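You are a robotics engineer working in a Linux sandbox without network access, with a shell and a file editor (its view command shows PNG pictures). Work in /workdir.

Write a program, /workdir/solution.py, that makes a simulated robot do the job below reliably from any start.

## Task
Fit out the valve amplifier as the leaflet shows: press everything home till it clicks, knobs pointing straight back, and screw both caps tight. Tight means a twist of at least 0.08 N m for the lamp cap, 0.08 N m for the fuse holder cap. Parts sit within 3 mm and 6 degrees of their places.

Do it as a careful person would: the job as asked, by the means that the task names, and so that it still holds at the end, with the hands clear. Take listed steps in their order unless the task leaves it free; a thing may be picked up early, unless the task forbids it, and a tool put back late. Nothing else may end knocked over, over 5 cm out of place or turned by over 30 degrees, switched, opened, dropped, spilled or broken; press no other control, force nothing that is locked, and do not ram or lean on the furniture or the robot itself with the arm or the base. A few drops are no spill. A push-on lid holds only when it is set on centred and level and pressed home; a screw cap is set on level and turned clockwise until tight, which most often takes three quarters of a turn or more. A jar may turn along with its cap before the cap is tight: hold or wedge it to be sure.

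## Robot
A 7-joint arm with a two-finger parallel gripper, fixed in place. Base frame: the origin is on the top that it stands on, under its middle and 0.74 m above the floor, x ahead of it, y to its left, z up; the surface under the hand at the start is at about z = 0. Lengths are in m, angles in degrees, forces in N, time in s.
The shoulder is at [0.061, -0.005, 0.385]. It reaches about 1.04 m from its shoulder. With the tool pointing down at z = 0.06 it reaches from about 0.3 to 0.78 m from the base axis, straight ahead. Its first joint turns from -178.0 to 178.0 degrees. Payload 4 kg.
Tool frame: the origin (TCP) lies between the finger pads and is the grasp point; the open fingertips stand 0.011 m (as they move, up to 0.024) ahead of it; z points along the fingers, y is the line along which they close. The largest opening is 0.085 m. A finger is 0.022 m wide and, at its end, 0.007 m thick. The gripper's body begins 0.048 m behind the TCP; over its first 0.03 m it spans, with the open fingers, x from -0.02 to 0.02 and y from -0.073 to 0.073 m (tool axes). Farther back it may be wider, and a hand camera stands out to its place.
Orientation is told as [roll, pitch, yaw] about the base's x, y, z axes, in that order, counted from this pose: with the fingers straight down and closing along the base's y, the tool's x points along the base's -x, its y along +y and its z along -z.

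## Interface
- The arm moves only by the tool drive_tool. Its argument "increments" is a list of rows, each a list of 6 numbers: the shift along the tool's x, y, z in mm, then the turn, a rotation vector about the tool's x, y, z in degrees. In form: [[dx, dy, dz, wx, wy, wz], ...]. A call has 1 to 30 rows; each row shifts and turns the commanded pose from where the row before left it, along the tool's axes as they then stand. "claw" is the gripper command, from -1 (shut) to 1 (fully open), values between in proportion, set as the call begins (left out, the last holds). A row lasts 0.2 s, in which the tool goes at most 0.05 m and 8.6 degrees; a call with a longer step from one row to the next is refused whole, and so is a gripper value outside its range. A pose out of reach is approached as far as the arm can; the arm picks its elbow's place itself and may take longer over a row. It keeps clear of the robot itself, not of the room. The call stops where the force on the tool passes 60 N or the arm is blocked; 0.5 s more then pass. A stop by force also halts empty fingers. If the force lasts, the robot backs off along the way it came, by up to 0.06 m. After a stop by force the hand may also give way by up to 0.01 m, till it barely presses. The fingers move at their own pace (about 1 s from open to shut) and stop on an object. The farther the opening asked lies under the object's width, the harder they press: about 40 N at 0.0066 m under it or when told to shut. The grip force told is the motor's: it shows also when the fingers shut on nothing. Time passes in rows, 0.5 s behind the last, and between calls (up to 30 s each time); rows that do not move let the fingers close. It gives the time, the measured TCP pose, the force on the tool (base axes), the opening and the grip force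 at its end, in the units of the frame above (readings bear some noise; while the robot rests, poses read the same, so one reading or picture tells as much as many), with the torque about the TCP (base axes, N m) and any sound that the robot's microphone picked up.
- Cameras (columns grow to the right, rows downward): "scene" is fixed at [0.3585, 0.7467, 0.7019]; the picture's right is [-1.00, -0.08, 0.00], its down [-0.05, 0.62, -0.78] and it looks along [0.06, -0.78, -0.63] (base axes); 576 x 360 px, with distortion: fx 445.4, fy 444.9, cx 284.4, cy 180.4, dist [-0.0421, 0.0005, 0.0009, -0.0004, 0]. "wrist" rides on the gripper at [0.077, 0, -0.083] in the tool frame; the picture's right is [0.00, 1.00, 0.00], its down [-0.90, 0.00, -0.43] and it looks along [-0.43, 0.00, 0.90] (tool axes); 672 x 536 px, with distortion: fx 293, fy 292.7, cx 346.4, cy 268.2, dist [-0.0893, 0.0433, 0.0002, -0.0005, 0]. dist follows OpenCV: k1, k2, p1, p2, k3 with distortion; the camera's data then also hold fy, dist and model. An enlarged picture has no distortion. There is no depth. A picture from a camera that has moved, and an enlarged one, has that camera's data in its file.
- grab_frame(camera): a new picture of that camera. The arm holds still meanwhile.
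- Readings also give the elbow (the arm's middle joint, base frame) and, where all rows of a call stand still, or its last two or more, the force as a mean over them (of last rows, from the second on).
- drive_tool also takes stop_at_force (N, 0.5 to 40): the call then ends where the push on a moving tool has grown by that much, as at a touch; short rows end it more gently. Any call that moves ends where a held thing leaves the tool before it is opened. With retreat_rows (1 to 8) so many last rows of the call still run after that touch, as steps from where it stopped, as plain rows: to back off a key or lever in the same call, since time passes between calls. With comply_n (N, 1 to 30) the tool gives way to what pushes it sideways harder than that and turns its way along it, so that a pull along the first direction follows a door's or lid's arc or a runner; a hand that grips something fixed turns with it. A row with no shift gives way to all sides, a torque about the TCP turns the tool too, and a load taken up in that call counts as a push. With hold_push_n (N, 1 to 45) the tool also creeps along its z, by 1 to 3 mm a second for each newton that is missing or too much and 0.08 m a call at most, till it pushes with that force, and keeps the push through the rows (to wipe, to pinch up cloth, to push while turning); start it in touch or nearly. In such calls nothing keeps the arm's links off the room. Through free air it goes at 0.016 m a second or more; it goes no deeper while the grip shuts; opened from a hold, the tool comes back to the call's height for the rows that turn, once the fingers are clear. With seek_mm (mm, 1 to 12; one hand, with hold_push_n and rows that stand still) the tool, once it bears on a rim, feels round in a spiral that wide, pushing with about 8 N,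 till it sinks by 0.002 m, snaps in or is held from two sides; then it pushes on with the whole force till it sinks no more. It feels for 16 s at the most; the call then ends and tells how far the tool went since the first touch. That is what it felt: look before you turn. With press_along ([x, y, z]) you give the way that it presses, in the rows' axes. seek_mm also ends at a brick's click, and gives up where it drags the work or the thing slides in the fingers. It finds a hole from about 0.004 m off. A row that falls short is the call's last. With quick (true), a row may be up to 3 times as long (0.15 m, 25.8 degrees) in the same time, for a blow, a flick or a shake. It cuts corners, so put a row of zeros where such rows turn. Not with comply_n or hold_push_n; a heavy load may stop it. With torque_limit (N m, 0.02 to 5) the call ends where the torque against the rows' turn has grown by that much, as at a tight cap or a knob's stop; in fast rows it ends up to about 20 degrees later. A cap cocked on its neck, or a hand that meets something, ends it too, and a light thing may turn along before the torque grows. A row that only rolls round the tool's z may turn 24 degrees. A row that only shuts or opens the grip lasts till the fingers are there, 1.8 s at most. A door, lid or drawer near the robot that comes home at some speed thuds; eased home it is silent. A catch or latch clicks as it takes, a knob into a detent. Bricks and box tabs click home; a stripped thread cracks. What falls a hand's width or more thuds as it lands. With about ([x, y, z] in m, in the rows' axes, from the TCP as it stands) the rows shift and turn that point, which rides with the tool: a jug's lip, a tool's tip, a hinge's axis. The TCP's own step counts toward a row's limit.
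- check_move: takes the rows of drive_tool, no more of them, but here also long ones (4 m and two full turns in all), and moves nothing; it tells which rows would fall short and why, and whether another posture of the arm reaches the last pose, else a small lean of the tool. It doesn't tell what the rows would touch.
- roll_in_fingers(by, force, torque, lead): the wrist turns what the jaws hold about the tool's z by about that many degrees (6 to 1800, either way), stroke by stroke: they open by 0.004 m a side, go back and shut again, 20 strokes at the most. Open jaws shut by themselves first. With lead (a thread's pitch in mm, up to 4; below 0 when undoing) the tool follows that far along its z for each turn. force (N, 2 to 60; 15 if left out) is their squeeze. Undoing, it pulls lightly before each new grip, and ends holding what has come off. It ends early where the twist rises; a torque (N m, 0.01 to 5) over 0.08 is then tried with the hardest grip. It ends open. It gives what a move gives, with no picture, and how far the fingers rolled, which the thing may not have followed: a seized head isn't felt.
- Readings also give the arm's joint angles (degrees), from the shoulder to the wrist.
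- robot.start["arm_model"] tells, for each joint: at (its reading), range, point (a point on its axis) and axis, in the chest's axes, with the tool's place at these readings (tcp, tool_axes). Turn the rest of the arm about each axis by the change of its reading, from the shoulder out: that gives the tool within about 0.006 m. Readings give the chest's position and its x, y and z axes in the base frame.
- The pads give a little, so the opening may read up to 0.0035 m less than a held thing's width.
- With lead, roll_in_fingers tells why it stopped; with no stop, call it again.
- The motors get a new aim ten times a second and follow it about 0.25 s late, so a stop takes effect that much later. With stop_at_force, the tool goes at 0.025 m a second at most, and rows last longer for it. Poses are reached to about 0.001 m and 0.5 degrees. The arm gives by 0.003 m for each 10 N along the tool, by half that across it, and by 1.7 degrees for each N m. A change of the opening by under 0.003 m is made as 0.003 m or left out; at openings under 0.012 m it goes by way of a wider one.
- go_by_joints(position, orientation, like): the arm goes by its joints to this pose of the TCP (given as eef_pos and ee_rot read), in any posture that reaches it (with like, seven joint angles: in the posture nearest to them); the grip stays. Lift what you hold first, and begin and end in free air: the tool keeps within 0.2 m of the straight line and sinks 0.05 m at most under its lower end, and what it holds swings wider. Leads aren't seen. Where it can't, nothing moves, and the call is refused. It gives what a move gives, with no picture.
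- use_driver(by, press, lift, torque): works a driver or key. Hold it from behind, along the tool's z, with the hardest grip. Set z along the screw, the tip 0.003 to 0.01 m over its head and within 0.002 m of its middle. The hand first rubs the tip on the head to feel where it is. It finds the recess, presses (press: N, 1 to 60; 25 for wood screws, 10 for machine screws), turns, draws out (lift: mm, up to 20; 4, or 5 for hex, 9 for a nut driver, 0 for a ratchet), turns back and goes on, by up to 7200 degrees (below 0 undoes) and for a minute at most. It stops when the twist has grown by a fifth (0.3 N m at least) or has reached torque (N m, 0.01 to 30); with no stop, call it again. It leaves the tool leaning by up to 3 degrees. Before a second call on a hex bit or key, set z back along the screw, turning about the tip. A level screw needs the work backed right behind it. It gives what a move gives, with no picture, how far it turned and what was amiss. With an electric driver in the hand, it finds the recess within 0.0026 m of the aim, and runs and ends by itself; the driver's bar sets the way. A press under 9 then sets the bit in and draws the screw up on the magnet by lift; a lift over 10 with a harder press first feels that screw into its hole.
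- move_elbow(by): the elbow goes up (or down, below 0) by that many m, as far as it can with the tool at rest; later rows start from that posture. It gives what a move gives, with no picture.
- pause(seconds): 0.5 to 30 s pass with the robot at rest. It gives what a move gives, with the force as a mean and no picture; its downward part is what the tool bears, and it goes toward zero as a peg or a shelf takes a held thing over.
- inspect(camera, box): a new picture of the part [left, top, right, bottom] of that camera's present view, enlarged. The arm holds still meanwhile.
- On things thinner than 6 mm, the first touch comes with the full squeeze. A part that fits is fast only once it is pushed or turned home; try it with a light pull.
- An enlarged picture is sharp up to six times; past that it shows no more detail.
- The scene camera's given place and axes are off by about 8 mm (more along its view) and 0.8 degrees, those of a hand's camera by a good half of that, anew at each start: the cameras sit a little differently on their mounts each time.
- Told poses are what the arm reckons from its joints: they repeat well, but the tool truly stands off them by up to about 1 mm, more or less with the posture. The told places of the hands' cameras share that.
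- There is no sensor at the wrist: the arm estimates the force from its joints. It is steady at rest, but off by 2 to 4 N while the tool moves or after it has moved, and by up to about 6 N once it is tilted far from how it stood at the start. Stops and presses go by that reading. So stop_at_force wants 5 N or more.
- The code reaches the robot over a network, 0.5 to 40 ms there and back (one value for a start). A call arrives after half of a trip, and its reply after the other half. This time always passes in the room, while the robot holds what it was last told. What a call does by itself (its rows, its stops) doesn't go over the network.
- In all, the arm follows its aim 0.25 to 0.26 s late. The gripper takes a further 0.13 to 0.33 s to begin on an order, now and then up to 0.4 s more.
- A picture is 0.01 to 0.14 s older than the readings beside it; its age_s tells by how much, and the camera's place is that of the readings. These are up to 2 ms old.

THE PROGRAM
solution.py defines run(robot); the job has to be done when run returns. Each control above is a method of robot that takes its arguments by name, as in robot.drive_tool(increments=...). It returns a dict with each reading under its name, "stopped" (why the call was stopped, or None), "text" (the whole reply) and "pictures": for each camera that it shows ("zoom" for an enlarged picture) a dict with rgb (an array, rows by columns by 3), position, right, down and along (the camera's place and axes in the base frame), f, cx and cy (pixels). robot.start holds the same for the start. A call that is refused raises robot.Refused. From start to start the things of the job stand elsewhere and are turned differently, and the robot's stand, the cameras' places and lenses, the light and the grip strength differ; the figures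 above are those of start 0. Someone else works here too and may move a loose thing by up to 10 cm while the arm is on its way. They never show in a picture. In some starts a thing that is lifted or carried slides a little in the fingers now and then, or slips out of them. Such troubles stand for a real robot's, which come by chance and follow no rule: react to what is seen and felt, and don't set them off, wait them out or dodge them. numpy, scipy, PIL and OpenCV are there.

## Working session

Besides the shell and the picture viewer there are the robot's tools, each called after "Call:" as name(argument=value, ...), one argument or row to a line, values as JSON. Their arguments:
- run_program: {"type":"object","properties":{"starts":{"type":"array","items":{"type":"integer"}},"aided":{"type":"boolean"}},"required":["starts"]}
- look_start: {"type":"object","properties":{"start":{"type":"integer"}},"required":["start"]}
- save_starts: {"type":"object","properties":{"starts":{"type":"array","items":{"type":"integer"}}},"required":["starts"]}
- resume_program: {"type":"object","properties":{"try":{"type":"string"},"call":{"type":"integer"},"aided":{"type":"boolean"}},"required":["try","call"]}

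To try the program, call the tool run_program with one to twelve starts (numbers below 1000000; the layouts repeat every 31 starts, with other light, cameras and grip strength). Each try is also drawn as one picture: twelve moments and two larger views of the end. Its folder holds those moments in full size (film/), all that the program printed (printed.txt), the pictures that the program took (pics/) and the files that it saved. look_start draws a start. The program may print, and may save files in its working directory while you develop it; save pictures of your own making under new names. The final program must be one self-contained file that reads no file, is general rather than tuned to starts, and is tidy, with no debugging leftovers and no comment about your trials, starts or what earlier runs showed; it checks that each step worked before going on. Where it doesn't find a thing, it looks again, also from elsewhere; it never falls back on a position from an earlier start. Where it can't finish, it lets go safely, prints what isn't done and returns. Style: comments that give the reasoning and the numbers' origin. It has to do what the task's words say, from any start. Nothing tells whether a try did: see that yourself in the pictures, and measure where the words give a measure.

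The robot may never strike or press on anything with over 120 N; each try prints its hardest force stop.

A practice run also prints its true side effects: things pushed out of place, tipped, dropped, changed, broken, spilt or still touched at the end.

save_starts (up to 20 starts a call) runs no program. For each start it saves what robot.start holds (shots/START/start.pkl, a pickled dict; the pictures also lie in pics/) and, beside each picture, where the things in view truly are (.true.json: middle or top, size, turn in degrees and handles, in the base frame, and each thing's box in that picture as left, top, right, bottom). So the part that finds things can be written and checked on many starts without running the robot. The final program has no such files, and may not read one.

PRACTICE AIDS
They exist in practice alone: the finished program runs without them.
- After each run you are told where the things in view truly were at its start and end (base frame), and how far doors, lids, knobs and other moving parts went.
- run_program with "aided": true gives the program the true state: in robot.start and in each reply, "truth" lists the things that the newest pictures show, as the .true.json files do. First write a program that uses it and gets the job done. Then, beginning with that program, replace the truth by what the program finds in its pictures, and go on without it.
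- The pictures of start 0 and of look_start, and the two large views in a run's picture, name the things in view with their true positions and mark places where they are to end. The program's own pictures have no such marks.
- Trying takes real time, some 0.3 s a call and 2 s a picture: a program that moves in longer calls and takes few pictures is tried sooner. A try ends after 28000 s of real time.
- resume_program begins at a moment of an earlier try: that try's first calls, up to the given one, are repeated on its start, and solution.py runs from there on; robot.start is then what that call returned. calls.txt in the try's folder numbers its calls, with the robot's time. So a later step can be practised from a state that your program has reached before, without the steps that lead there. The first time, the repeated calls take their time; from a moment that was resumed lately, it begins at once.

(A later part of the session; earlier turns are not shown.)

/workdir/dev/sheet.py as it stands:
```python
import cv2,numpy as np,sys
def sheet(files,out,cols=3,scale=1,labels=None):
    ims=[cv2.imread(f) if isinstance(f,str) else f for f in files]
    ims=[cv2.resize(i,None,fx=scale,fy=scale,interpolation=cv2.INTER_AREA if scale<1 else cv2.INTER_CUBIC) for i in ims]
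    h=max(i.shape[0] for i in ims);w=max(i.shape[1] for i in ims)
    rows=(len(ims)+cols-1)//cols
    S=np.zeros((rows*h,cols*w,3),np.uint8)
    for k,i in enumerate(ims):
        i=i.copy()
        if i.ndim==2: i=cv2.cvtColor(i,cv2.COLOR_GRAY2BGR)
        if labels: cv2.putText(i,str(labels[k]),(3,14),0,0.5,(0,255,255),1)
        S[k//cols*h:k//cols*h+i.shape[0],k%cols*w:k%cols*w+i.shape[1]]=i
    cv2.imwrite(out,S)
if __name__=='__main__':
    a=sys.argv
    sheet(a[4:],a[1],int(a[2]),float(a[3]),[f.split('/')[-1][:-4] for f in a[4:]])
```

View /workdir/view/a.png

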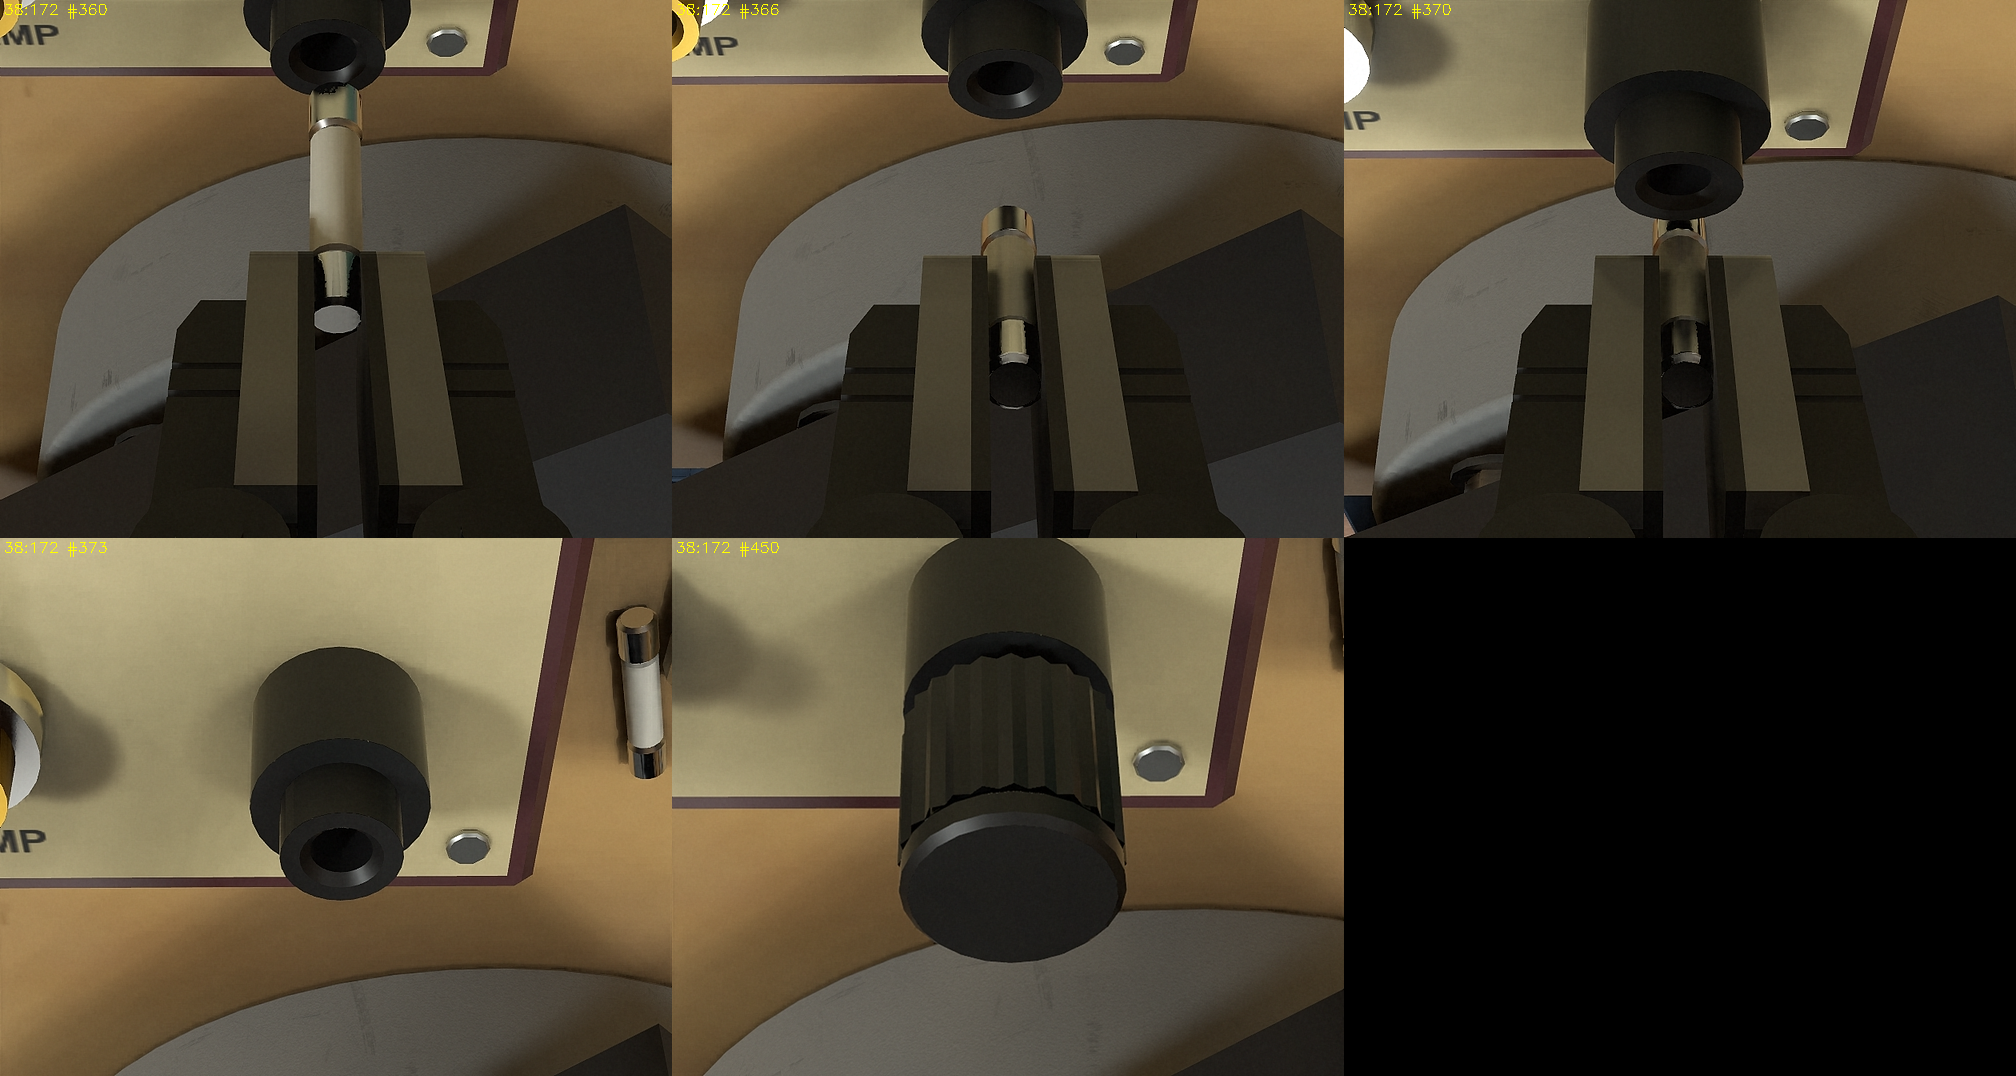

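```bash
cd /workdir; for f in runs/0{29,31,32,33,34,35,37,38}_start*/ev.txt; do grep -E "glance3? fuse [0-9]" $f | grep -E "z5[0-9]" | sed "s|^|$(echo $f | cut -d/ -f2) |"; done | cut -c1-110
```

```text
029_start64 253 t362  glance fuse 89/75 d (0.1 0.0 -0.9) a1.2 z51.0   
029_start65 272 t414  glance fuse 89/72 d (-0.2 -0.1 -0.7) a1.1 z51.2   
029_start69 272 t400  glance fuse 84/70 d (-0.7 0.4 -0.6) a0.9 z50.8   
029_start70 288 t455  glance fuse 89/70 d (-0.2 -0.1 -0.8) a1.0 z51.3   
029_start73 261 t371  glance fuse 94/73 d (-0.2 -0.1 -0.7) a1.0 z51.0   
029_start74 268 t388  glance fuse 79/69 d (-0.2 0.4 -0.7) a0.9 z51.0   
029_start90 253 t375  glance fuse 89/73 d (-0.4 0.2 -0.8) a1.0 z50.6   
031_start100 274 t421  glance fuse 89/74 d (-0.8 -0.4 -0.5) a0.8 z51.1   
031_start103 236 t329  glance fuse 85/73 d (-0.6 0.2 -0.6) a0.6 z51.8   
031_start109 268 t390  glance fuse 93/69 d (-0.6 0.1 -0.5) a0.8 z51.8   
031_start115 293 t464  glance fuse 96/69 d (-0.2 0.1 -0.7) a1.0 z50.5   
031_start121 255 t381  glance fuse 97/73 d (-0.1 -0.4 -0.5) a0.8 z51.7   
031_start68 289 t444  glance fuse 90/73 d (-0.3 -0.1 -0.5) a1.0 z50.8   
031_start99 307 t480  glance fuse 86/73 d (-0.4 0.1 -0.6) a0.8 z51.7   
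032_start124 253 t368  glance fuse 94/74 d (-0.6 0.1 -0.6) a0.9 z51.0   
032_start125 269 t388  glance fuse 90/72 d (-0.9 0.2 -0.4) a0.8 z51.2   
032_start128 250 t359  glance fuse 90/73 d (0.0 0.1 -0.8) a0.8 z51.2   
032_start129 269 t445  glance fuse 93/78 d (-0.4 -0.2 -0.4) a1.0 z51.2   
032_start133 265 t442  glance fuse 78/67 d (-0.2 0.3 -0.9) a1.0 z50.9   
032_start137 264 t412  glance fuse 87/70 d (-0.3 0.0 -0.7) a0.9 z50.9   
032_start138 283 t438  glance fuse 95/71 d (-0.4 0.1 -0.5) a0.8 z51.8   
032_start139 235 t328  glance fuse 89/73 d (-0.5 -0.2 -0.6) a1.0 z51.2   
033_start141 293 t446  glance fuse 89/73 d (-0.6 -0.0 -0.6) a1.0 z51.5   
033_start142 335 t489  glance fuse 93/71 d (-0.6 -0.3 -0.7) a1.1 z51.0   
033_start143 280 t392  glance fuse 91/69 d (0.2 -0.1 -0.9) a1.0 z51.6   
033_start144 309 t440  glance fuse 86/71 d (-0.3 -0.4 -0.6) a0.9 z51.1   
033_start145 292 t437  glance fuse 93/69 d (-0.0 -0.3 -0.7) a0.9 z50.9   
033_start147 267 t382  glance fuse 79/72 d (0.2 0.5 -0.8) a0.8 z50.2   
033_start148 275 t430  glance fuse 89/75 d (-0.3 -0.6 -0.6) a0.9 z51.4   
033_start149 272 t402  glance fuse 85/78 d (-0.2 0.0 -0.7) a1.4 z50.8   
034_start150 286 t459  glance fuse 88/70 d (-0.6 0.1 -0.7) a0.9 z51.1   
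034_start151 334 t515  glance fuse 94/77 d (-0.6 -0.1 -0.5) a1.1 z51.6   
034_start153 239 t338  glance fuse 90/71 d (-0.0 -0.0 -0.8) a0.9 z50.9   
034_start154 295 t438  glance fuse 90/77 d (0.1 0.3 -0.8) a1.2 z51.1   
034_start155 269 t401  glance fuse 86/72 d (-0.3 0.1 -0.7) a1.0 z51.3   
034_start156 253 t362  glance fuse 95/73 d (-0.3 -0.5 -0.6) a0.8 z50.4   
034_start157 247 t356  glance fuse 88/71 d (-0.1 0.5 -0.7) a1.0 z51.2   
034_start158 248 t363  glance fuse 89/75 d (-0.6 -0.3 -0.5) a1.1 z51.1   
035_start160 577 t897  glance fuse 91/45 d (-0.3 -0.7 -0.6) a0.8 z51.0  T(0.0 1.3 -1.0)/0 
035_start161 408 t640  glance fuse 91/75 d (-0.3 -0.1 -0.6) a1.2 z51.3  T(-0.2 -1.6 -0.7)/0 
035_start162 1161 t1714  glance fuse 93/73 d (-0.2 -0.5 -0.7) a0.9 z51.0  T(-1.0 0.4 -1.0)/0 
035_start164 501 t762  glance fuse 87/67 d (-0.1 0.5 -0.7) a1.0 z51.0  T(2.1 0.5 -1.0)/0 
035_start165 610 t845  glance fuse 92/73 d (-0.3 0.0 -0.7) a0.8 z51.3  T(1.1 -0.8 -0.7)/0 
035_start166 1163 t1784  glance fuse 89/74 d (-0.5 -0.6 -0.5) a1.0 z51.4  T(-1.1 1.7 -0.6)/0 
035_start167 1032 t1476  glance fuse 89/67 d (-0.3 0.1 -0.8) a0.9 z51.2  T(-0.6 1.0 -0.8)/0 
037_start173 263 t384  glance fuse 95/67 d (-0.1 -0.1 -0.4) a1.4 z51.4   
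037_start175 267 t404  glance fuse 93/70 d (-0.2 0.0 -0.7) a1.0 z51.2   
037_start176 287 t442  glance fuse 92/71 d (-0.5 0.4 -0.7) a0.9 z51.5   
037_start177 264 t409  glance fuse 86/69 d (-0.1 -0.5 -0.8) a1.0 z51.0   
037_start178 302 t434  glance fuse 88/73 d (0.3 0.2 -0.8) a1.0 z50.6   
037_start179 274 t431  glance fuse 93/72 d (-0.3 -0.2 -0.6) a1.1 z51.6   
037_start180 284 t432  glance fuse 93/73 d (-0.3 0.0 -0.6) a1.2 z51.4   
037_start181 288 t467  glance fuse 92/68 d (-0.3 0.4 -0.7) a1.1 z51.7   
038_start172 373 t550  glance fuse 47/76 d (1.7 -1.6 -1.2) a1.0 z51.0   
038_start173 368 t537  glance fuse 94/74 d (-0.7 0.4 -0.4) a1.0 z51.6  T(0.7 0.7 -0.4)/0 
038_start174 279 t398  glance fuse 92/71 d (-0.4 0.5 -0.6) a0.7 z51.4  T(0.2 1.2 -0.6)/0 
038_start176 294 t451  glance fuse 90/71 d (-0.3 0.3 -0.7) a1.1 z51.4  T(-1.5 0.7 -0.6)/0 
038_start177 296 t443  glance fuse 81/67 d (-0.3 0.1 -0.7) a0.9 z51.1  T(-1.2 -0.6 -0.9)/0 
038_start179 407 t546  glance fuse 84/72 d (-0.2 -0.0 -0.7) a0.8 z51.7  T(-1.7 -0.1 -0.3)/0 
038_start180 274 t413  glance fuse 85/75 d (-0.5 0.2 -0.5) a1.4 z51.7  T(-1.1 -2.1 -0.3)/0 
038_start181 297 t485  glance fuse 91/70 d (-0.1 0.4 -0.8) a1.1 z51.6  T(-1.3 1.0 -0.4)/0 
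```

```bash
cd /workdir; cat src/35_parts.py; cat dev/rn.py
```

```text
def contour(profile, spacing):
    """Points along a turned shape's profile, with their normals: radius, height, outward, upward."""
    corners, points = np.array(profile, float), []
    for a, b in zip(corners, corners[1:]):
        count = int(np.ceil(norm(b - a) / spacing))
        points += [(*(a + (b - a) * (k + 0.5) / count), *(unit(b - a)[::-1] * [1, -1])) for k in range(count)]
    return np.array(points)


def creases(profile, spacing):
    """Points and tangents of a profile's blunt corners, and the normals of the faces on either side."""
    corners, rings = np.array(profile, float), [np.zeros((4, 0, 3))]
    for a, b, c in zip(corners, corners[1:], corners[2:]):
        if 0.5 < unit(b - a) @ unit(c - b) < 0.99:
            points, tangents = ring(0, 0, b[1], b[0], spacing)
            rings.append([points, tangents, *(rise * np.cross(tangents, UP) - run * UP
                                              for run, rise in (unit(b - a), unit(c - b)))])
    return np.concatenate(rings, 1)


@dataclass(eq=False)
class Kind:
    """A kind of part. All are turned shapes; a part's frame has its origin at the foot (the end
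    that goes in) and z toward the top. A knob's x is its pointer."""
    name: str
    profile: list  # (radius, height) from the foot to the top
    rims: list     # (radius, height) of the circles that show as edges
    bands: list    # (tint, from height, to height)
    hole: tuple = None  # the rim that alone tells the ends apart, where the other end is plain black
    core: list = ()     # the profile of what is opaque, if the rest is glass
    firm: float = np.inf  # the radius beyond which it gives way to the fingers and to the bench

    def __post_init__(self):
        self.radii, self.heights = np.array(self.profile, float).T
        self.length, self.radius = self.heights[-1], self.radii.max()
        self.spacing = self.radius / 5
        self.rim_edges = joined([ring(0, 0, z, r, self.spacing) for r, z in self.rims])
        outlines = [profile for profile in (self.profile, self.core) if profile]
        flanks = np.vstack([contour(profile, self.spacing) for profile in outlines])
        self.flanks = np.unique(flanks[(flanks[:, 2] > 0.3) & (flanks[:, 0] > 0)], axis=0)
        self.creases = np.concatenate([creases(profile, self.spacing) for profile in outlines], 1)
        skin = []  # points and normals all over the surface, and the band that each is in
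        for r, z, outward, upward in contour([(0, 0), *self.profile, (0, self.length)], self.spacing):
            points = ring(0, 0, z, r, self.spacing)[0]
            band = next((k for k, (_, low, high) in enumerate(self.bands) if low <= z <= high), -1)
            skin.append((points, unit(points * [1, 1, 0]) * outward + UP * upward,
                         np.full((len(points), 1), band)))
        self.skin = joined(skin)
        levels = np.unique(np.r_[self.heights, np.arange(0, self.length, 7)])
        self.hull = np.vstack([ring(0, 0, z, self.radius_at(z - 1e-6, z + 1e-6), 7)[0] for z in levels])
        self.balls = clustered(np.c_[self.hull, np.zeros(len(self.hull))])

    def radius_at(self, *heights):
        return np.max([np.interp(z, self.heights, self.radii, 0, 0) for z in heights], 0)

    def firm_radius_at(self, heights):
        return np.minimum(self.radius_at(heights), self.firm)

    def solids(self, pose):
        """Cylinders that enclose the part, one from each step of the profile to the next."""
        steps = [0, *self.heights[1:][np.diff(self.heights) == 0], self.length]
        return [Rod(pose, 0, 0, self.radius_at(*np.linspace(low + 0.1, high - 0.1, 9)), low, high)
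                for low, high in zip(steps, steps[1:])]

    def shape(self, pose=Pose()):
        return Turned(pose, self.radii, self.heights)

    def opaque(self, pose):
        return Turned(pose, *np.array(self.core or self.profile, float).T)

    def edges(self, eye):
        """Points and tangents of the rims, and of the outline as an eye there sees it."""
        points, tangents, below, above = self.creases
        on_outline = dot(below, eye - points) * dot(above, eye - points) < 0
        r, z, outward, upward = self.flanks.T
        facing = (r - upward / outward * (eye[2] / MM - z)) / max(norm(eye[:2]) / MM, 1e-3)
        r, z, outward, upward, facing = (a[np.abs(facing) < 0.9, None]
                                         for a in (r, z, outward, upward, facing))
        sides = [heading(bearing(eye) + way * np.degrees(np.arccos(facing[:, 0]))) for way in (1, -1)]
        return joined([self.rim_edges, (points[on_outline], tangents[on_outline])]
                      + [((r * side + z * UP) * MM, outward * UP - upward * side) for side in sides])


def large_valve(name, top, tint):
    """These differ only in length and in the tint of the base. In the glass are a dark anode between
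    two mica discs, and a silvered dome."""
    base = [(9.8, 0), (9.8, 11), (16, 11), (16, 32)]
    return Kind(name, base + [(14.2, 32), (14.2, top - 9), (10, top - 3), (2, top)],
                [(16, 11.5), (16, 31.5), (12.6, 38.3), (12.6, top - 17.8)],
                [(tint, 11, 32), (GREY, 36, top)],
                core=base + [(0, 32), (0, 38), (7.2, 38), (7.2, top - 18), (0, top - 18), (0, top - 13.3),
                             (13.1, top - 13.3), (13.1, top - 9.3), (9.3, top - 3.8), (1, top - 1)])


KNOB = Kind("knob", [(12.2, 0), (12.2, 2.5), (10.3, 2.5), (10.1, 18)],
            [(12.2, 1.2), (10, 18)], [(BLACK, 0, 18)], firm=10.3)
FUSE = Kind("fuse", [(3.15, 0), (3.15, 32)],
            [(3.15, 0), (3.15, 6), (3.15, 26), (3.15, 32)], [(GREY, 0, 32)])
BULB = Kind("bulb",
            [(3.45, 0), (4.55, 1.2), (4.55, 14.7), (5.25, 17), (5.25, 23.1), (3.9, 26.2), (1.1, 27.6)],
            [(3.45, 0), (4.55, 1.2), (4.55, 14.7)], [(BRASS, 1.2, 14.2), (GREY, 15.2, 27.6)])
FUSE_CAP = Kind("fuse cap", [(10.4, 0), (10.4, 20.4)],
                [(10.4, 0), (7.3, 0), (10.2, 20.4)], [(BLACK, 0, 20.4)], hole=(7.3, 0))
LAMP_CAP = Kind("lamp cap", [(11.3, 0), (11.3, 22), (10.2, 22), (10, 24.5), (7.2, 28), (2, 30)],
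                [(11.3, 0), (8.3, 0), (10.8, 22)], [(GREY, 0, 21), (RED, 22.5, 30)])
PREAMP = Kind("preamp valve", [(6.4, 0), (6.4, 7), (10.3, 7), (10.3, 47), (7.3, 52.3), (1.5, 55)],
              [(9.1, 14.2), (9.1, 36.5), (9.4, 41)], [(GREY, 12, 55)],
              core=[(0, 12), (8.5, 12), (8.5, 14), (5.2, 14), (5.2, 36), (0, 36), (0, 41), (9.4, 41),
                    (9.4, 46.3), (6.9, 51.6), (1, 54)])
SHIELD = Kind("shield", [(14.4, 0), (14.4, 62)],
              [(14.4, 0), (14.4, 62), (6, 62)], [(GREY, 0, 62)], hole=(6, 62))
POWER, RECTIFIER = large_valve("power valve", 81, BLACK), large_valve("rectifier", 91, RUST)


@dataclass(eq=False)
class Seat:
    """A place for a part on a fixture. The heights are those of the part's foot."""
    kind: Kind
    fixture: Fixture
    at: tuple
    mouth: float  # where it begins to go in or on
    snug: float   # where it stops going by itself
    home: float   # where it ends up


# The job, in the leaflet's order. The heights were felt out with the parts in the hand.
SEATS = ([Seat(KNOB, CHASSIS, at, 65, 56.3, 55) for at in SHAFTS]
         + [Seat(FUSE, CHASSIS, FUSE_HOLDER, 76, 52, 52), Seat(BULB, CHASSIS, LAMP_HOLDER, 66, 53.3, 52),
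            Seat(FUSE_CAP, CHASSIS, FUSE_HOLDER, 84, 71, 68.7),
            Seat(LAMP_CAP, CHASSIS, LAMP_HOLDER, 78, 61.1, 58.8)]
         + [Seat(PREAMP, CHASSIS, at, 70, 59, 53) for at in PREAMP_SOCKETS]
         + [Seat(SHIELD, CHASSIS, at, 108, 62, 52.3) for at in PREAMP_SOCKETS]
         + [Seat(kind, CHASSIS, at, 64.4, 61.9, 53.3)
            for kind, at in zip((POWER, POWER, RECTIFIER), BIG_SOCKETS)])
CAPS, SLIM = (FUSE_CAP, LAMP_CAP), (FUSE, BULB)

# Where the parts are kept, unless they have toppled.
STORES = ([Seat(KNOB, TRAY, at, 8, 8, 8)
           for at in ((-68, 18), (-6, 18), (56, 18), (-56, -25), (6, -25), (68, -25))]
          + [Seat(FUSE, TRAY, FUSE_HOLE, 18, 8, 8), Seat(BULB, TRAY, BULB_HOLE, 18, 8, 8),
             Seat(FUSE_CAP, TRAY, (-22, -70), 8, 8, 8), Seat(LAMP_CAP, TRAY, (-70, -70), 8, 8, 8)]
          + [Seat(SHIELD, TRAY, (x, 68), 8, 8, 8) for x in (-65, 0, 65)]
          + [Seat(PREAMP, RACK, at, 20, 13, 13) for at in SMALL_HOLES]
          + [Seat(kind, RACK, at, 20, 9, 9) for kind, at in zip((POWER, POWER, RECTIFIER), LARGE_HOLES)])


@dataclass(eq=False)
class Part:
    kind: Kind
    pose: Pose
    seat: Seat = None      # on the chassis, once it has been put there
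    clicked: bool = False
    turned: float = 0.0    # how far a cap has been screwed on

    @property
    def middle(self):
        return self.pose.place([0, 0, self.kind.length / 2 * MM])

    @property
    def top(self):
        return self.pose.place([0, 0, self.kind.length * MM])

    @property
    def lying(self):
        return abs(self.pose.axis[2]) < 0.7

    @property
    def upright(self):
        return self.pose.axis[2] >= 0.7


from sol import *
import pickle,glob,json,os,time,sys
from sheet import sheet
CAMERA_MOUNT = Pose([0.077, 0, -0.083], about(Y, -25.47) @ about(UP, 90))
KINDS={k.name:k for k in SEARCH_ORDER}
def rundir(r): return glob.glob('/workdir/runs/%03d_start%s/'%(int(r.split(':')[0]),r.split(':')[1] if ':' in r else '*'))[0]
class Run:
    def __init__(s,r):
        s.d=rundir(r); f=s.d+'end.pkl'
        if not os.path.exists(f): f=sorted(glob.glob(s.d+'[spt][0-9]*.pkl'),key=lambda x:x[-8:])[-1]
        s.st=pickle.load(open(f,'rb')); s.cal=Calibration(Pose(*s.st["mount"]) if "mount" in s.st else CAMERA_MOUNT,Pose(*s.st["err"]),s.st["plate"])
        files=sorted([f for f in glob.glob(s.d+'pics/*.png') if not os.path.basename(f).startswith('000')],key=lambda f:int(os.path.basename(f).split('_')[0]))
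        calls=[int(l.split()[0]) for l in open(s.d+'calls.txt') if l.split()[-1] in('inspect','grab_frame')]
        mine=[int(l.split()[0]) for l in open(s.d+'log.txt') if l.split()[-1] in('inspect','grab_frame')]
        s.files=dict(zip(mine,files[len(files)-len(mine):] if len(files)>len(mine) else files))
    def pic(s,n,margin=3*MM):
        d=json.load(open(s.files[n][:-3]+'json')); d['rgb']=cv2.imread(s.files[n])[...,::-1]
        return Picture(d,s.cal,s.st['widths'].get(n,0.085),margin)
    def bench(s,name='end'):
        st=pickle.load(open(s.d+name+'.pkl','rb')); b=Bench(); b.level=st['level']; b.bare=st['bare']; b.leaflet=Pose(*st['leaflet']) if st.get('leaflet') else None
        b.poses={f:Pose(*st['poses'][f.name]) for f in (CHASSIS,TRAY,RACK) if f.name in st['poses']}
        b.parts=[Part(KINDS[n],Pose(*p),None if k is None else SEATS[k]) for n,p,k in st['parts']]
        for mid,lv,aside in st['clutter']:
            c=Clutter.__new__(Clutter); c.plan=Plan(mid,0.26,2*MM); c.level=lv; c.aside=aside; b.clutter.append(c)
        b.st=st; return b
def bgr(P): return P.rgb[...,::-1].copy()
def dots(im,P,pts,col=(0,0,255),r=10):
    for u,v in P.project(pts): cv2.circle(im,(int(u*16),int(v*16)),r,col,-1,cv2.LINE_AA,4)
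    return im
def draw(im,P,part,col=(0,0,255)):
    pts,_=part_edges(part.kind,[])(P,part.pose); return dots(im,P,part.pose.place(pts),col,14)
if __name__=='__main__':
    # rn.py cols scale run:start n n n run:start n n ...
    ims=[];lab=[]
    for a in sys.argv[3:]:
        if ':' in a: R=Run(a); name=a
        else:
            n=max([k for k in R.files if k<=int(a)] or [min(R.files)]); ims.append(R.files[n]); lab.append('%s #%d'%(name,n))
    sheet(ims,'/workdir/view/a.png',int(sys.argv[1]),float(sys.argv[2]),lab)
```

```bash
cd /workdir; seg(){ awk "/== seat $2 /{p=1} /== seat $(($2+1)) /{p=0} p" runs/038_start$1/ev.txt | cut -c1-130; }; echo 177:12; seg 177 12 | head -50; echo 177:15; seg 177 15 | head -50
```

```text
177:12
589 t925 == seat 12 preamp valve
589 t925 PLAN preamp valve (190 542 9) LY105/89 c7.6 END a90 h28 tilt8 -> lay cpu2
593 t934  glance preamp valve 65/91 d (0.3 0.1 0.0) a0.6 z9.4  T(-0.7 -0.8 -1.1)/90 
601 t944  sound dz-0.6 tool-1.8
602 t945  grip w55.2/55.0 f42 off (-0.5 -0.3 1.3)
603 t946 SLIDE preamp valve lying 6.7 -1.0
603 t946 TROUBLE the preamp valve cannot be put there as it is held
603 t946 TROUBLE the preamp valve cannot be put there as it is held
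603 t946 TROUBLE the preamp valve cannot be put there as it is held
603 t946 TROUBLE the preamp valve cannot be put there as it is held
603 t946 TROUBLE the preamp valve cannot be put there as it is held
603 t946 TROUBLE the preamp valve cannot be put there as it is held
603 t946 TROUBLE the preamp valve cannot be put there as it is held
603 t946 TROUBLE the preamp valve cannot be put there as it is held
603 t946 TROUBLE the preamp valve cannot be put there as it is held
603 t946 TROUBLE the preamp valve cannot be put there as it is held
603 t946 TROUBLE the preamp valve cannot be put there as it is held
603 t946 GAVE UP gave up on the preamp valve
607 t958  glance preamp valve 49/91 d (4.4 0.3 0.8) a11.9 z15.7  T(-4.5 -1.9 5.9)/90 
177:15
673 t1072 == seat 15 shield
673 t1072 PLAN shield (516 -196 13) LY98/90 c4.2 a90 h36 tilt0 -> lay cpu1
679 t1088  glance shield 70/80 d (-0.0 0.7 -0.0) a0.2 z13.2  T(-0.5 -1.0 -0.8)/90 
682 t1092  sound dz0.0 tool-0.5
683 t1094  grip w28.8/29.0 f43 off (0.8 0.4 0.5)
684 t1095 SLIDE shield lying 10.7 -2.8
684 t1095 TROUBLE the shield cannot be put there as it is held
685 t1095  held 28/79 d (1.6 -12.7 0.9) a1.8   T(0.5 -13.1 9.5)/90
685 t1095 TROUBLE the shield cannot be put there as it is held
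686 t1095  held 27/78 d (1.7 -12.6 1.0) a1.9  TAKEN T(0.6 -13.0 9.5)/90
686 t1095 TROUBLE the shield cannot be put there as it is held
687 t1095  held 19/71 d (1.3 -10.4 0.3) a0.8  TAKEN T(0.3 -13.3 8.4)/90
687 t1095 TROUBLE the shield cannot be put there as it is held
688 t1095  held 28/83 d (0.7 -8.6 0.0) a1.2  TAKEN T(-0.7 -11.4 7.3)/90
688 t1095 TROUBLE the shield cannot be put there as it is held
689 t1095  held 31/79 d (1.1 -8.8 0.8) a1.3  TAKEN T(-0.8 -11.4 7.4)/90
689 t1095 TROUBLE the shield cannot be put there as it is held
690 t1095  held 27/82 d (1.3 -9.2 0.6) a0.5  TAKEN T(-0.9 -11.7 7.3)/90
690 t1095 TROUBLE the shield cannot be put there as it is held
691 t1095  held 29/81 d (1.3 -9.2 1.7) a1.7  TAKEN T(-0.9 -11.6 7.6)/90
691 t1095 TROUBLE the shield cannot be put there as it is held
692 t1095  held 29/81 d (1.3 -9.0 1.4) a1.3  TAKEN T(-1.0 -11.3 7.4)/90
692 t1095 TROUBLE the shield cannot be put there as it is held
693 t1095  held 29/81 d (1.3 -9.1 1.1) a1.5  TAKEN T(-1.2 -11.5 7.6)/90
693 t1095 TROUBLE the shield cannot be put there as it is held
694 t1095  held 29/76 d (1.5 -9.1 3.0) a3.0  TAKEN T(-1.3 -11.7 8.4)/90
694 t1095 TROUBLE the shield cannot be put there as it is held
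695 t1095  held 18/80 d (1.1 -9.0 1.1) a0.9  TAKEN T(-1.9 -11.6 7.7)/90
695 t1095 GAVE UP gave up on the shield
699 t1106  glance shield 41/70 d (3.7 1.0 0.3) a0.6 z19.2  T(-4.7 -3.6 7.2)/90 FAIL
714 t1135  glance3 shield 33/74 d (1.4 -1.0 -0.1) a2.1 z19.2  T(-4.7 -3.6 7.2)/90 FAIL
```

```bash
cd /workdir; seg(){ awk "/== seat $2 /{p=1} /== seat $(($2+1)) /{p=0} p" runs/038_start$1/ev.txt | cut -c1-130; }; echo 181:15; seg 181 15 | head -70; echo 180:7; seg 180 7 | head -50;  echo 180:12; seg 180 12 | head -40
```

```text
181:15
894 t1574 == seat 15 shield
894 t1574 PLAN None cpu4
894 t1574 TROUBLE the fingers cannot get at the shield
912 t1595 study (373.3 6.2) missing {}
912 t1595 PLAN None cpu4
912 t1595 TROUBLE the fingers cannot get at the shield
930 t1622 study (372.5 6.0) missing {}
930 t1622 PLAN None cpu4
930 t1622 TROUBLE the fingers cannot get at the shield
948 t1649 study (372.5 5.7) missing {}
948 t1649 PLAN None cpu4
948 t1649 TROUBLE the fingers cannot get at the shield
966 t1676 study (372.5 5.7) missing {}
966 t1676 PLAN None cpu4
966 t1676 TROUBLE the fingers cannot get at the shield
984 t1703 study (372.4 5.8) missing {}
984 t1703 PLAN None cpu4
984 t1703 TROUBLE the fingers cannot get at the shield
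1002 t1730 study (372.5 5.7) missing {}
1002 t1730 PLAN None cpu4
1002 t1730 TROUBLE the fingers cannot get at the shield
1020 t1757 study (372.5 5.7) missing {}
1020 t1757 PLAN None cpu4
1020 t1757 TROUBLE the fingers cannot get at the shield
1038 t1784 study (372.5 5.8) missing {}
1038 t1784 PLAN None cpu4
1038 t1784 TROUBLE the fingers cannot get at the shield
1056 t1811 study (372.6 5.7) missing {}
1056 t1811 PLAN None cpu4
1056 t1811 TROUBLE the fingers cannot get at the shield
1074 t1838 study (372.5 5.7) missing {}
1074 t1838 PLAN None cpu4
1074 t1838 TROUBLE the fingers cannot get at the shield
1092 t1866 study (372.4 5.7) missing {}
1092 t1866 PLAN None cpu4
1092 t1866 TROUBLE the fingers cannot get at the shield
1110 t1893 study (372.5 5.6) missing {}
1110 t1893 GAVE UP gave up on the shield
180:7
274 t413 == seat 7 bulb
274 t413 PLAN shield (178 -329 21) LY113/89 c5.1 END a90 h31 tilt1 -> lay cpu6
279 t426  glance shield 86/92 d (-0.5 -0.3 -0.1) a0.0 z21.2  T(-0.8 -2.4 -0.5)/89 
282 t430  sound dz0.0 tool0.8
283 t432  grip w61.6/62.0 f42 off (0.5 0.2 -0.8)
284 t433 SLIDE shield lying 10.8 -3.3
284 t433 TROUBLE the shield cannot be put there as it is held
284 t433 TROUBLE the shield cannot be put there as it is held
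284 t433 TROUBLE the shield cannot be put there as it is held
284 t433 TROUBLE the shield cannot be put there as it is held
284 t433 TROUBLE the shield cannot be put there as it is held
284 t433 TROUBLE the shield cannot be put there as it is held
284 t433 TROUBLE the shield cannot be put there as it is held
284 t433 TROUBLE the shield cannot be put there as it is held
284 t433 TROUBLE the shield cannot be put there as it is held
284 t433 TROUBLE the shield cannot be put there as it is held
284 t433 TROUBLE the shield cannot be put there as it is held
284 t433 GAVE UP gave up on the bulb
288 t443  glance shield 50/83 d (3.6 1.8 0.2) a0.4 z32.1  T(2.2 1.5 10.4)/90 
180:12
556 t880 == seat 12 preamp valve
556 t880 PLAN preamp valve (586 319 10) LY54/90 c5.3 a90 h45 tilt0 -> lay cpu2
560 t886  glance preamp valve 69/82 d (0.6 -0.6 -0.1) a1.2 z10.2  T(-0.2 -2.1 -0.7)/90 
563 t890  sound dz0.0 tool0.4
564 t892  grip w20.8/21.0 f43 off (-0.8 0.5 -0.4)
565 t893 SLIDE preamp valve lying 4.5 -5.9
568 t896  held 26/55 d (0.0 -14.6 0.6) a0.1  TAKEN T(-0.1 -17.9 6.6)/84
569 t898 TROUBLE something is in the way
570 t898  held 18/57 d (-0.2 -16.1 2.0) a1.4  TAKEN T(-0.1 -17.4 9.0)/82
588 t920 study (450.0 242.5) missing {}
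588 t920 TROUBLE the preamp valve cannot be put there as it is held
589 t920  held 21/66 d (8.7 -8.8 3.3) a0.9  TAKEN T(5.8 -8.4 11.1)/97
589 t920 TROUBLE the preamp valve cannot be put there as it is held
590 t920  held 28/65 d (11.6 -11.6 4.2) a2.0  TAKEN T(8.0 -10.8 12.7)/97
590 t920 TROUBLE the preamp valve cannot be put there as it is held
591 t920  held 26/65 d (11.8 -11.6 4.1) a2.1  TAKEN T(8.2 -10.9 12.5)/97
591 t920 TROUBLE the preamp valve cannot be put there as it is held
592 t920  held 25/66 d (11.8 -11.6 4.0) a2.2  TAKEN T(8.2 -11.0 12.6)/97
592 t920 TROUBLE the preamp valve cannot be put there as it is held
593 t920  held 22/66 d (8.5 -8.3 3.7) a0.8  TAKEN T(5.1 -7.8 11.5)/97
593 t920 TROUBLE the preamp valve cannot be put there as it is held
594 t920  held 22/68 d (8.3 -8.2 3.5) a0.8  TAKEN T(4.9 -7.7 11.4)/97
594 t920 TROUBLE the preamp valve cannot be put there as it is held
595 t920  held 26/65 d (11.9 -11.6 4.2) a1.9  TAKEN T(8.4 -11.1 12.4)/97
595 t920 TROUBLE the preamp valve cannot be put there as it is held
596 t920  held 26/64 d (11.5 -11.5 4.9) a1.4  TAKEN T(8.2 -11.0 12.9)/97
596 t920 TROUBLE the preamp valve cannot be put there as it is held
597 t920  held 25/64 d (11.4 -11.4 5.3) a0.7  TAKEN T(8.2 -11.0 13.1)/97
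597 t920 TROUBLE the preamp valve cannot be put there as it is held
598 t920  held 26/64 d (11.3 -11.4 5.4) a0.6  TAKEN T(8.1 -10.9 13.2)/97
598 t920 GAVE UP gave up on the preamp valve
603 t940  glance preamp valve 36/75 d (1.3 -2.8 -0.5) a4.1 z29.7  T(0.4 5.3 9.1)/90 FAIL
615 t960  glance3 preamp valve 31/69 d (2.0 -3.2 -1.1) a7.7 z29.7  T(0.4 5.3 9.1)/90 FAIL
```

```bash
cd /workdir; grep -n -A14 "fit_held" dev/dev.py | head -50; seg(){ awk "/== seat $2 /{p=1} /== seat $(($2+1)) /{p=0} p" runs/038_start$1/ev.txt | cut -c1-130; }; seg 181 13 | head -70; seg 181 14 | head -40; python3 dev/rn.py 3 0.7 38:180 568 570 589 38:177 685 38:172 323
```

```text
52:    for n in('fit_part','fit_either_way','fit_held','fit_fixture','along_pointer'): hook(G,n,keep(n))
53-    sc=lambda s:'%d/%d'%(s.edges*100,s.tints*100)
54-    hook(G,'calibrate',lambda r,c,*a:ev('calib',mm(r[0].pos),rotvec_of(r[0].rot).round(2),'chassis',mm(r[1].pos),'%.1f s%.2f'%(r[1].yaw,r[2])))
55-    hook(Arm,'align',lambda r,c,s,*a:ev('align',mm(s.offset),mm(s.calibration.mount.pos)))
56-    hook(Surveyor,'study',lambda r,c,s,p,side:ev('study',mm(p[:2]),'missing',{k.name:n for k,n in s.missing().items()}))
57-    hook(Surveyor,'locate',lambda r,c,s,f,*a:r and ev('located',f.name,mm(s.bench.poses[f].pos),'%.1f'%s.bench.poses[f].yaw))
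58-    hook(Surveyor,'examine',lambda r,c,s,p:ev('examine',pdesc(last['fit_either_way'].part),sc(last['fit_either_way']),'ok' if last['fit_either_way'].sure else 'NO',terr(R,last['fit_either_way'].part)))
59-    hook(Surveyor,'search',lambda r,c,*a,**k:snap(job,'s%04d'%R.n))
60-    hook(Surveyor,'confirm',lambda r,c,s,p,P,**k:(len(P)==1 or not r or 'shift' in k) and ev(' glance%s'%(len(P) if len(P)>1 else ''),p.kind.name,sc(last['fit_part']),'d',mm(last['fit_part'].part.pose.pos-c.pos),'a%.1f'%angle_between(c.axis,last['fit_part'].part.pose.axis),'z%.1f'%(p.pose.pos[2]*1e3),
61-         ('ptr %.1f%s'%(wrap(p.pose.yaw-job.bench.poses[CHASSIS].yaw-90),'' if last.get('along_pointer') else '?')) if p.kind is KNOB else '',terr(R,p),'' if r else 'FAIL'),lambda s,p,P,**k:p.pose)
62-    def tdesc(T):
63-        if not T: return None
64-        tool=T.part.pose@T.grip
65-        if not T.goals: return '%s c%.1f DRAG %s tilt%.0f'%(pdesc(T.part),T.cost,mm(T.drag),angle_between(tool.axis,-UP))
66-        g=T.goals[0]
--
76:        if 'fit_held' not in last: return
77:        S=last.pop('fit_held'); d=(s.arm.tool@c).inverse()@S.part.pose
78-        ev(' held',sc(S),'d',mm(S.part.pose.pos-(s.arm.tool@c).pos),'a%.1f'%angle_between(d.axis,UP),('spin%.1f%s'%((c.inverse()@s.mover.load.pose).yaw,'' if last.get('along_pointer') else '?')) if S.part.kind is KNOB else '','TAKEN' if norm(c.pos-s.mover.load.pose.pos)>1e-5 else '',terr(R,S.part))
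79-    hook(Handler,'measure_held',held,lambda s,**k:s.mover.load.pose)
80-    hook(Handler,'refit',lambda r,c,s,f:ev(' refit s%.2f'%last['fit_fixture'][1],mm((r@c).pos-c.pos),'%.2f'%r.yaw),lambda s,f:s.bench.poses[f])
81-    hook(Handler,'insert',lambda r,c,s,g,t:ev(' inserted foot',mm(s.held().pose.pos-s.bench.place(g.seat,0).pos),'clicks',s.arm.clicks-c),lambda s,*a:s.arm.clicks)
82-    hook(Handler,'press_on_top',lambda r,c,s,p:ev(' top press',p.clicked))
83-    hook(Handler,'true_pointer',lambda r,c,s,seat:ev(' trued by %.1f'%wrap(s.arm.tool.yaw-c),'left',last['along_pointer'] and round(wrap(last['along_pointer'].yaw-s.bench.place(seat,0).yaw),1)),lambda s,seat:s.arm.tool.yaw)
84-    hook(Mover,'cross_over',lambda r,c,s,g,q,f:r or ev(' NOCROSS',mm(g.pos),'tilt%.0f'%angle_between(g.axis,-UP),q.round(),s.arm.joints.round()))
85-    hook(Handler,'screw_tight',lambda r,c,s,p:ev(' screwed',r))
86-    def rec(s,t,seat): ev('TROUBLE',t); troubles.append('%d:%s'%(R.n,str(t)[:40])); snap(job,'t%04d'%R.n)
87-    hook(Job,'recover',None,rec)
88-    hook(Job,'fill',None,lambda s,seat:ev('== seat',SEATS.index(seat),seat.kind.name))
89-    G['print']=lambda *a,**k:__import__('builtins').print(*a,**k) if 'file' in k else None
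90-    try:
91-        try: experiment(job,R) if "experiment" in G else job.run()
623 t1019 == seat 13 shield
623 t1019 PLAN shield (346 -49 39) up0 c0.2 a0 h24 tilt0 -> seat cpu0
629 t1034  glance shield 91/79 d (0.2 -0.6 -0.1) a0.1 z8.0  T(-1.3 0.3 0.0)/0 
633 t1040  grip w27.8/29.0 f39 off (-0.1 -0.6 -0.0)
635 t1043 HEARD thud
635 t1043 STOP stopped in row 9: the held thing left the tool; the commanded pose is now the measured one
635 t1043 TROUBLE the part slipped out of the fingers
654 t1066 study (375.2 18.3) missing {'shield': 1}
664 t1088 examine shield (373 6 14) LY3/90 70/83 ok T(-0.7 1.2 0.5)/90
664 t1088 PLAN shield (338 -174 22) LY-35/90 c3.0 a52 h20 tilt38 -> seat cpu1
668 t1097  glance shield 85/42 d (0.0 0.1 -0.1) a0.8 z22.1  T(-1.9 2.0 0.0)/90 
671 t1101  sound dz0.0 tool-0.5
672 t1102  grip w27.8/29.0 f40 off (0.3 0.5 0.1)
673 t1104 SLIDE shield lying 7.7 -2.4
677 t1114  held 13/69 d (1.0 -2.0 -9.6) a1.9  TAKEN T(-3.8 5.4 -11.1)/2
678 t1114  refit s0.76 (-0.3 0.2 0.0) -0.03
684 t1135  held 30/75 d (-1.8 2.9 -9.2) a6.5  TAKEN T(-4.3 6.8 -6.7)/9
690 t1156  held 55/74 d (0.8 -1.1 0.3) a1.1  TAKEN T(-4.7 6.2 3.4)/10
696 t1177  held 64/79 d (0.5 -1.2 -0.7) a1.1  TAKEN T(-3.5 5.9 3.4)/9
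696 t1177 TROUBLE the shield does not go in
697 t1177  held 64/77 d (-0.2 -0.2 -0.1) a0.1  TAKEN T(-3.7 5.8 3.2)/9
700 t1179  held 27/72 d (-2.5 2.6 -9.0) a6.2  TAKEN T(-5.3 4.4 -6.2)/8
701 t1179  refit s0.80 (-0.0 0.2 0.0) -0.02
707 t1201  held 55/71 d (-0.7 0.6 -0.2) a1.2  TAKEN T(-5.9 5.0 2.2)/8
713 t1222  held 58/69 d (0.7 -0.8 0.6) a1.2  TAKEN T(-5.6 5.2 3.3)/9
719 t1243  held 59/73 d (-0.5 0.6 0.2) a1.5  TAKEN T(-5.5 4.7 3.5)/7
719 t1243 TROUBLE the shield does not go in
720 t1243  held 56/73 d (-0.1 0.1 0.1) a0.1  TAKEN T(-5.5 4.8 3.6)/7
724 t1253  held 31/8 d (-0.3 -5.6 2.7) a5.5   T(-1.1 -2.8 7.0)/82
728 t1257  glance shield 49/57 d (-2.8 2.9 1.8) a3.7 z26.5  T(-2.6 7.1 10.6)/90 
740 t1278 examine shield (90 356 14) LY89/90 72/83 ok T(-1.0 0.5 0.5)/90
740 t1278 PLAN shield (90 356 14) LY89/90 c1.8 a45 h28 tilt45 -> seat cpu1
745 t1290  glance shield 90/8 d (0.1 -0.7 -0.0) a0.1 z14.3  T(-0.9 -0.2 0.3)/90 
748 t1293  sound dz0.0 tool-0.4
749 t1294  grip w28.1/29.0 f40 off (0.4 -0.0 -0.1)
755 t1305  held 83/81 d (-0.5 -0.3 -0.4) a0.2  TAKEN T(-1.4 -0.1 -1.4)/0
756 t1305  refit s0.83 (-0.2 0.5 0.0) 0.15
761 t1313  inserted foot (-0.0 -0.2 51.0) clicks 1
763 t1316 == seat 14 shield
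763 t1316 PLAN shield (366 -107 22) LY180/90 c4.1 a90 h36 tilt0 -> lay cpu1
768 t1328  glance shield 73/92 d (0.6 0.1 -0.0) a0.7 z22.3  T(-0.5 0.4 0.4)/89 
771 t1331  sound dz0.0 tool0.0
772 t1333  grip w27.8/29.0 f40 off (-0.1 -0.8 -0.1)
777 t1342  held 88/49 d (-0.2 -0.7 -1.3) a0.2  TAKEN T(-1.5 -0.1 -0.5)/90
782 t1348  glance shield 85/67 d (-0.1 -0.0 -0.2) a0.1 z12.8  T(-1.6 -0.1 -1.0)/90 
782 t1348 PLAN shield (450 -149 12) LY-60/90 c2.1 a45 h28 tilt45 -> seat cpu1
788 t1361  glance shield 80/15 d (-0.5 2.5 0.2) a0.2 z13.0  T(-2.1 2.5 -0.8)/90 
791 t1365  sound dz0.0 tool0.9
792 t1366  grip w27.8/29.0 f40 off (-0.4 0.2 -0.7)
793 t1368 SLIDE shield lying 9.3 -1.1
798 t1381  held 24/69 d (0.7 -0.1 -11.8) a2.3   T(6.6 0.6 -14.0)/1
799 t1381  refit s0.82 (0.1 -0.1 0.0) 0.02
803 t1392 STOP stopped in row 2: it sank and bears again, or is held from two sides; the commanded pose is now the measured o
805 t1394  held 31/76 d (2.7 0.0 -10.5) a6.6   T(6.3 0.5 -13.7)/1
809 t1409 STOP stopped in row 2: it sank and bears again, or is held from two sides; the commanded pose is now the measured o
811 t1412  held 26/70 d (2.2 0.2 -10.7) a6.3   T(5.8 0.7 -13.6)/1
815 t1428 STOP stopped in row 2: it sank and bears again, or is held from two sides; the commanded pose is now the measured o
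817 t1431  held 26/68 d (2.2 0.1 -12.3) a6.5   T(5.5 1.1 -15.6)/3
817 t1431 TROUBLE the shield does not go in
818 t1431  held 25/68 d (2.2 0.2 -12.5) a6.5   T(5.5 1.2 -15.8)/3
820 t1432  held 20/66 d (1.5 -0.0 -11.1) a5.0   T(6.0 -0.1 -14.4)/5
821 t1432  refit s0.82 (-0.1 0.2 0.0) -0.01
825 t1449 STOP stopped in row 2: it sank and bears again, or is held from two sides; the commanded pose is now the measured o
827 t1453  held 20/70 d (0.7 0.2 -12.5) a4.3   T(5.7 1.1 -16.4)/3
831 t1468 STOP stopped in row 2: it sank and bears again, or is held from two sides; the commanded pose is now the measured o
833 t1472  held 17/68 d (-0.2 -0.3 -12.9) a2.8   T(5.4 0.9 -16.2)/2
837 t1487 STOP stopped in row 2: it sank and bears again, or is held from two sides; the commanded pose is now the measured o
839 t1490  held 17/66 d (0.2 -0.3 -12.6) a3.2   T(5.8 0.2 -16.3)/3
839 t1490 TROUBLE the shield does not go in
840 t1490  held 20/68 d (0.0 -0.4 -12.5) a3.0   T(5.7 0.2 -16.2)/3
844 t1496  held 12/52 d (2.2 0.6 -12.4) a6.4   T(5.7 2.6 -15.8)/6
849 t1503  glance shield 97/84 d (-2.4 -0.6 0.1) a2.6 z-2.4  T(0.2 0.1 -2.4)/0 
860 t1521 examine shield (115 479 30) up1 61/51 ok T(-0.7 0.3 -0.8)/0
860 t1521 PLAN shield (115 479 30) up1 c0.2 a0 h24 tilt1 -> seat cpu0
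864 t1529  glance shield 85/72 d (0.5 -0.2 -0.1) a0.3 z-0.9  T(-0.1 0.1 -0.9)/0 
868 t1534  grip w28.9/29.0 f40 off (0.4 -0.1 0.3)
873 t1544  held 86/38 d (0.2 0.5 -0.0) a1.1  TAKEN T(-1.2 -0.5 -1.2)/1
874 t1544  refit s0.67 (0.6 -0.3 0.0) 0.00
```

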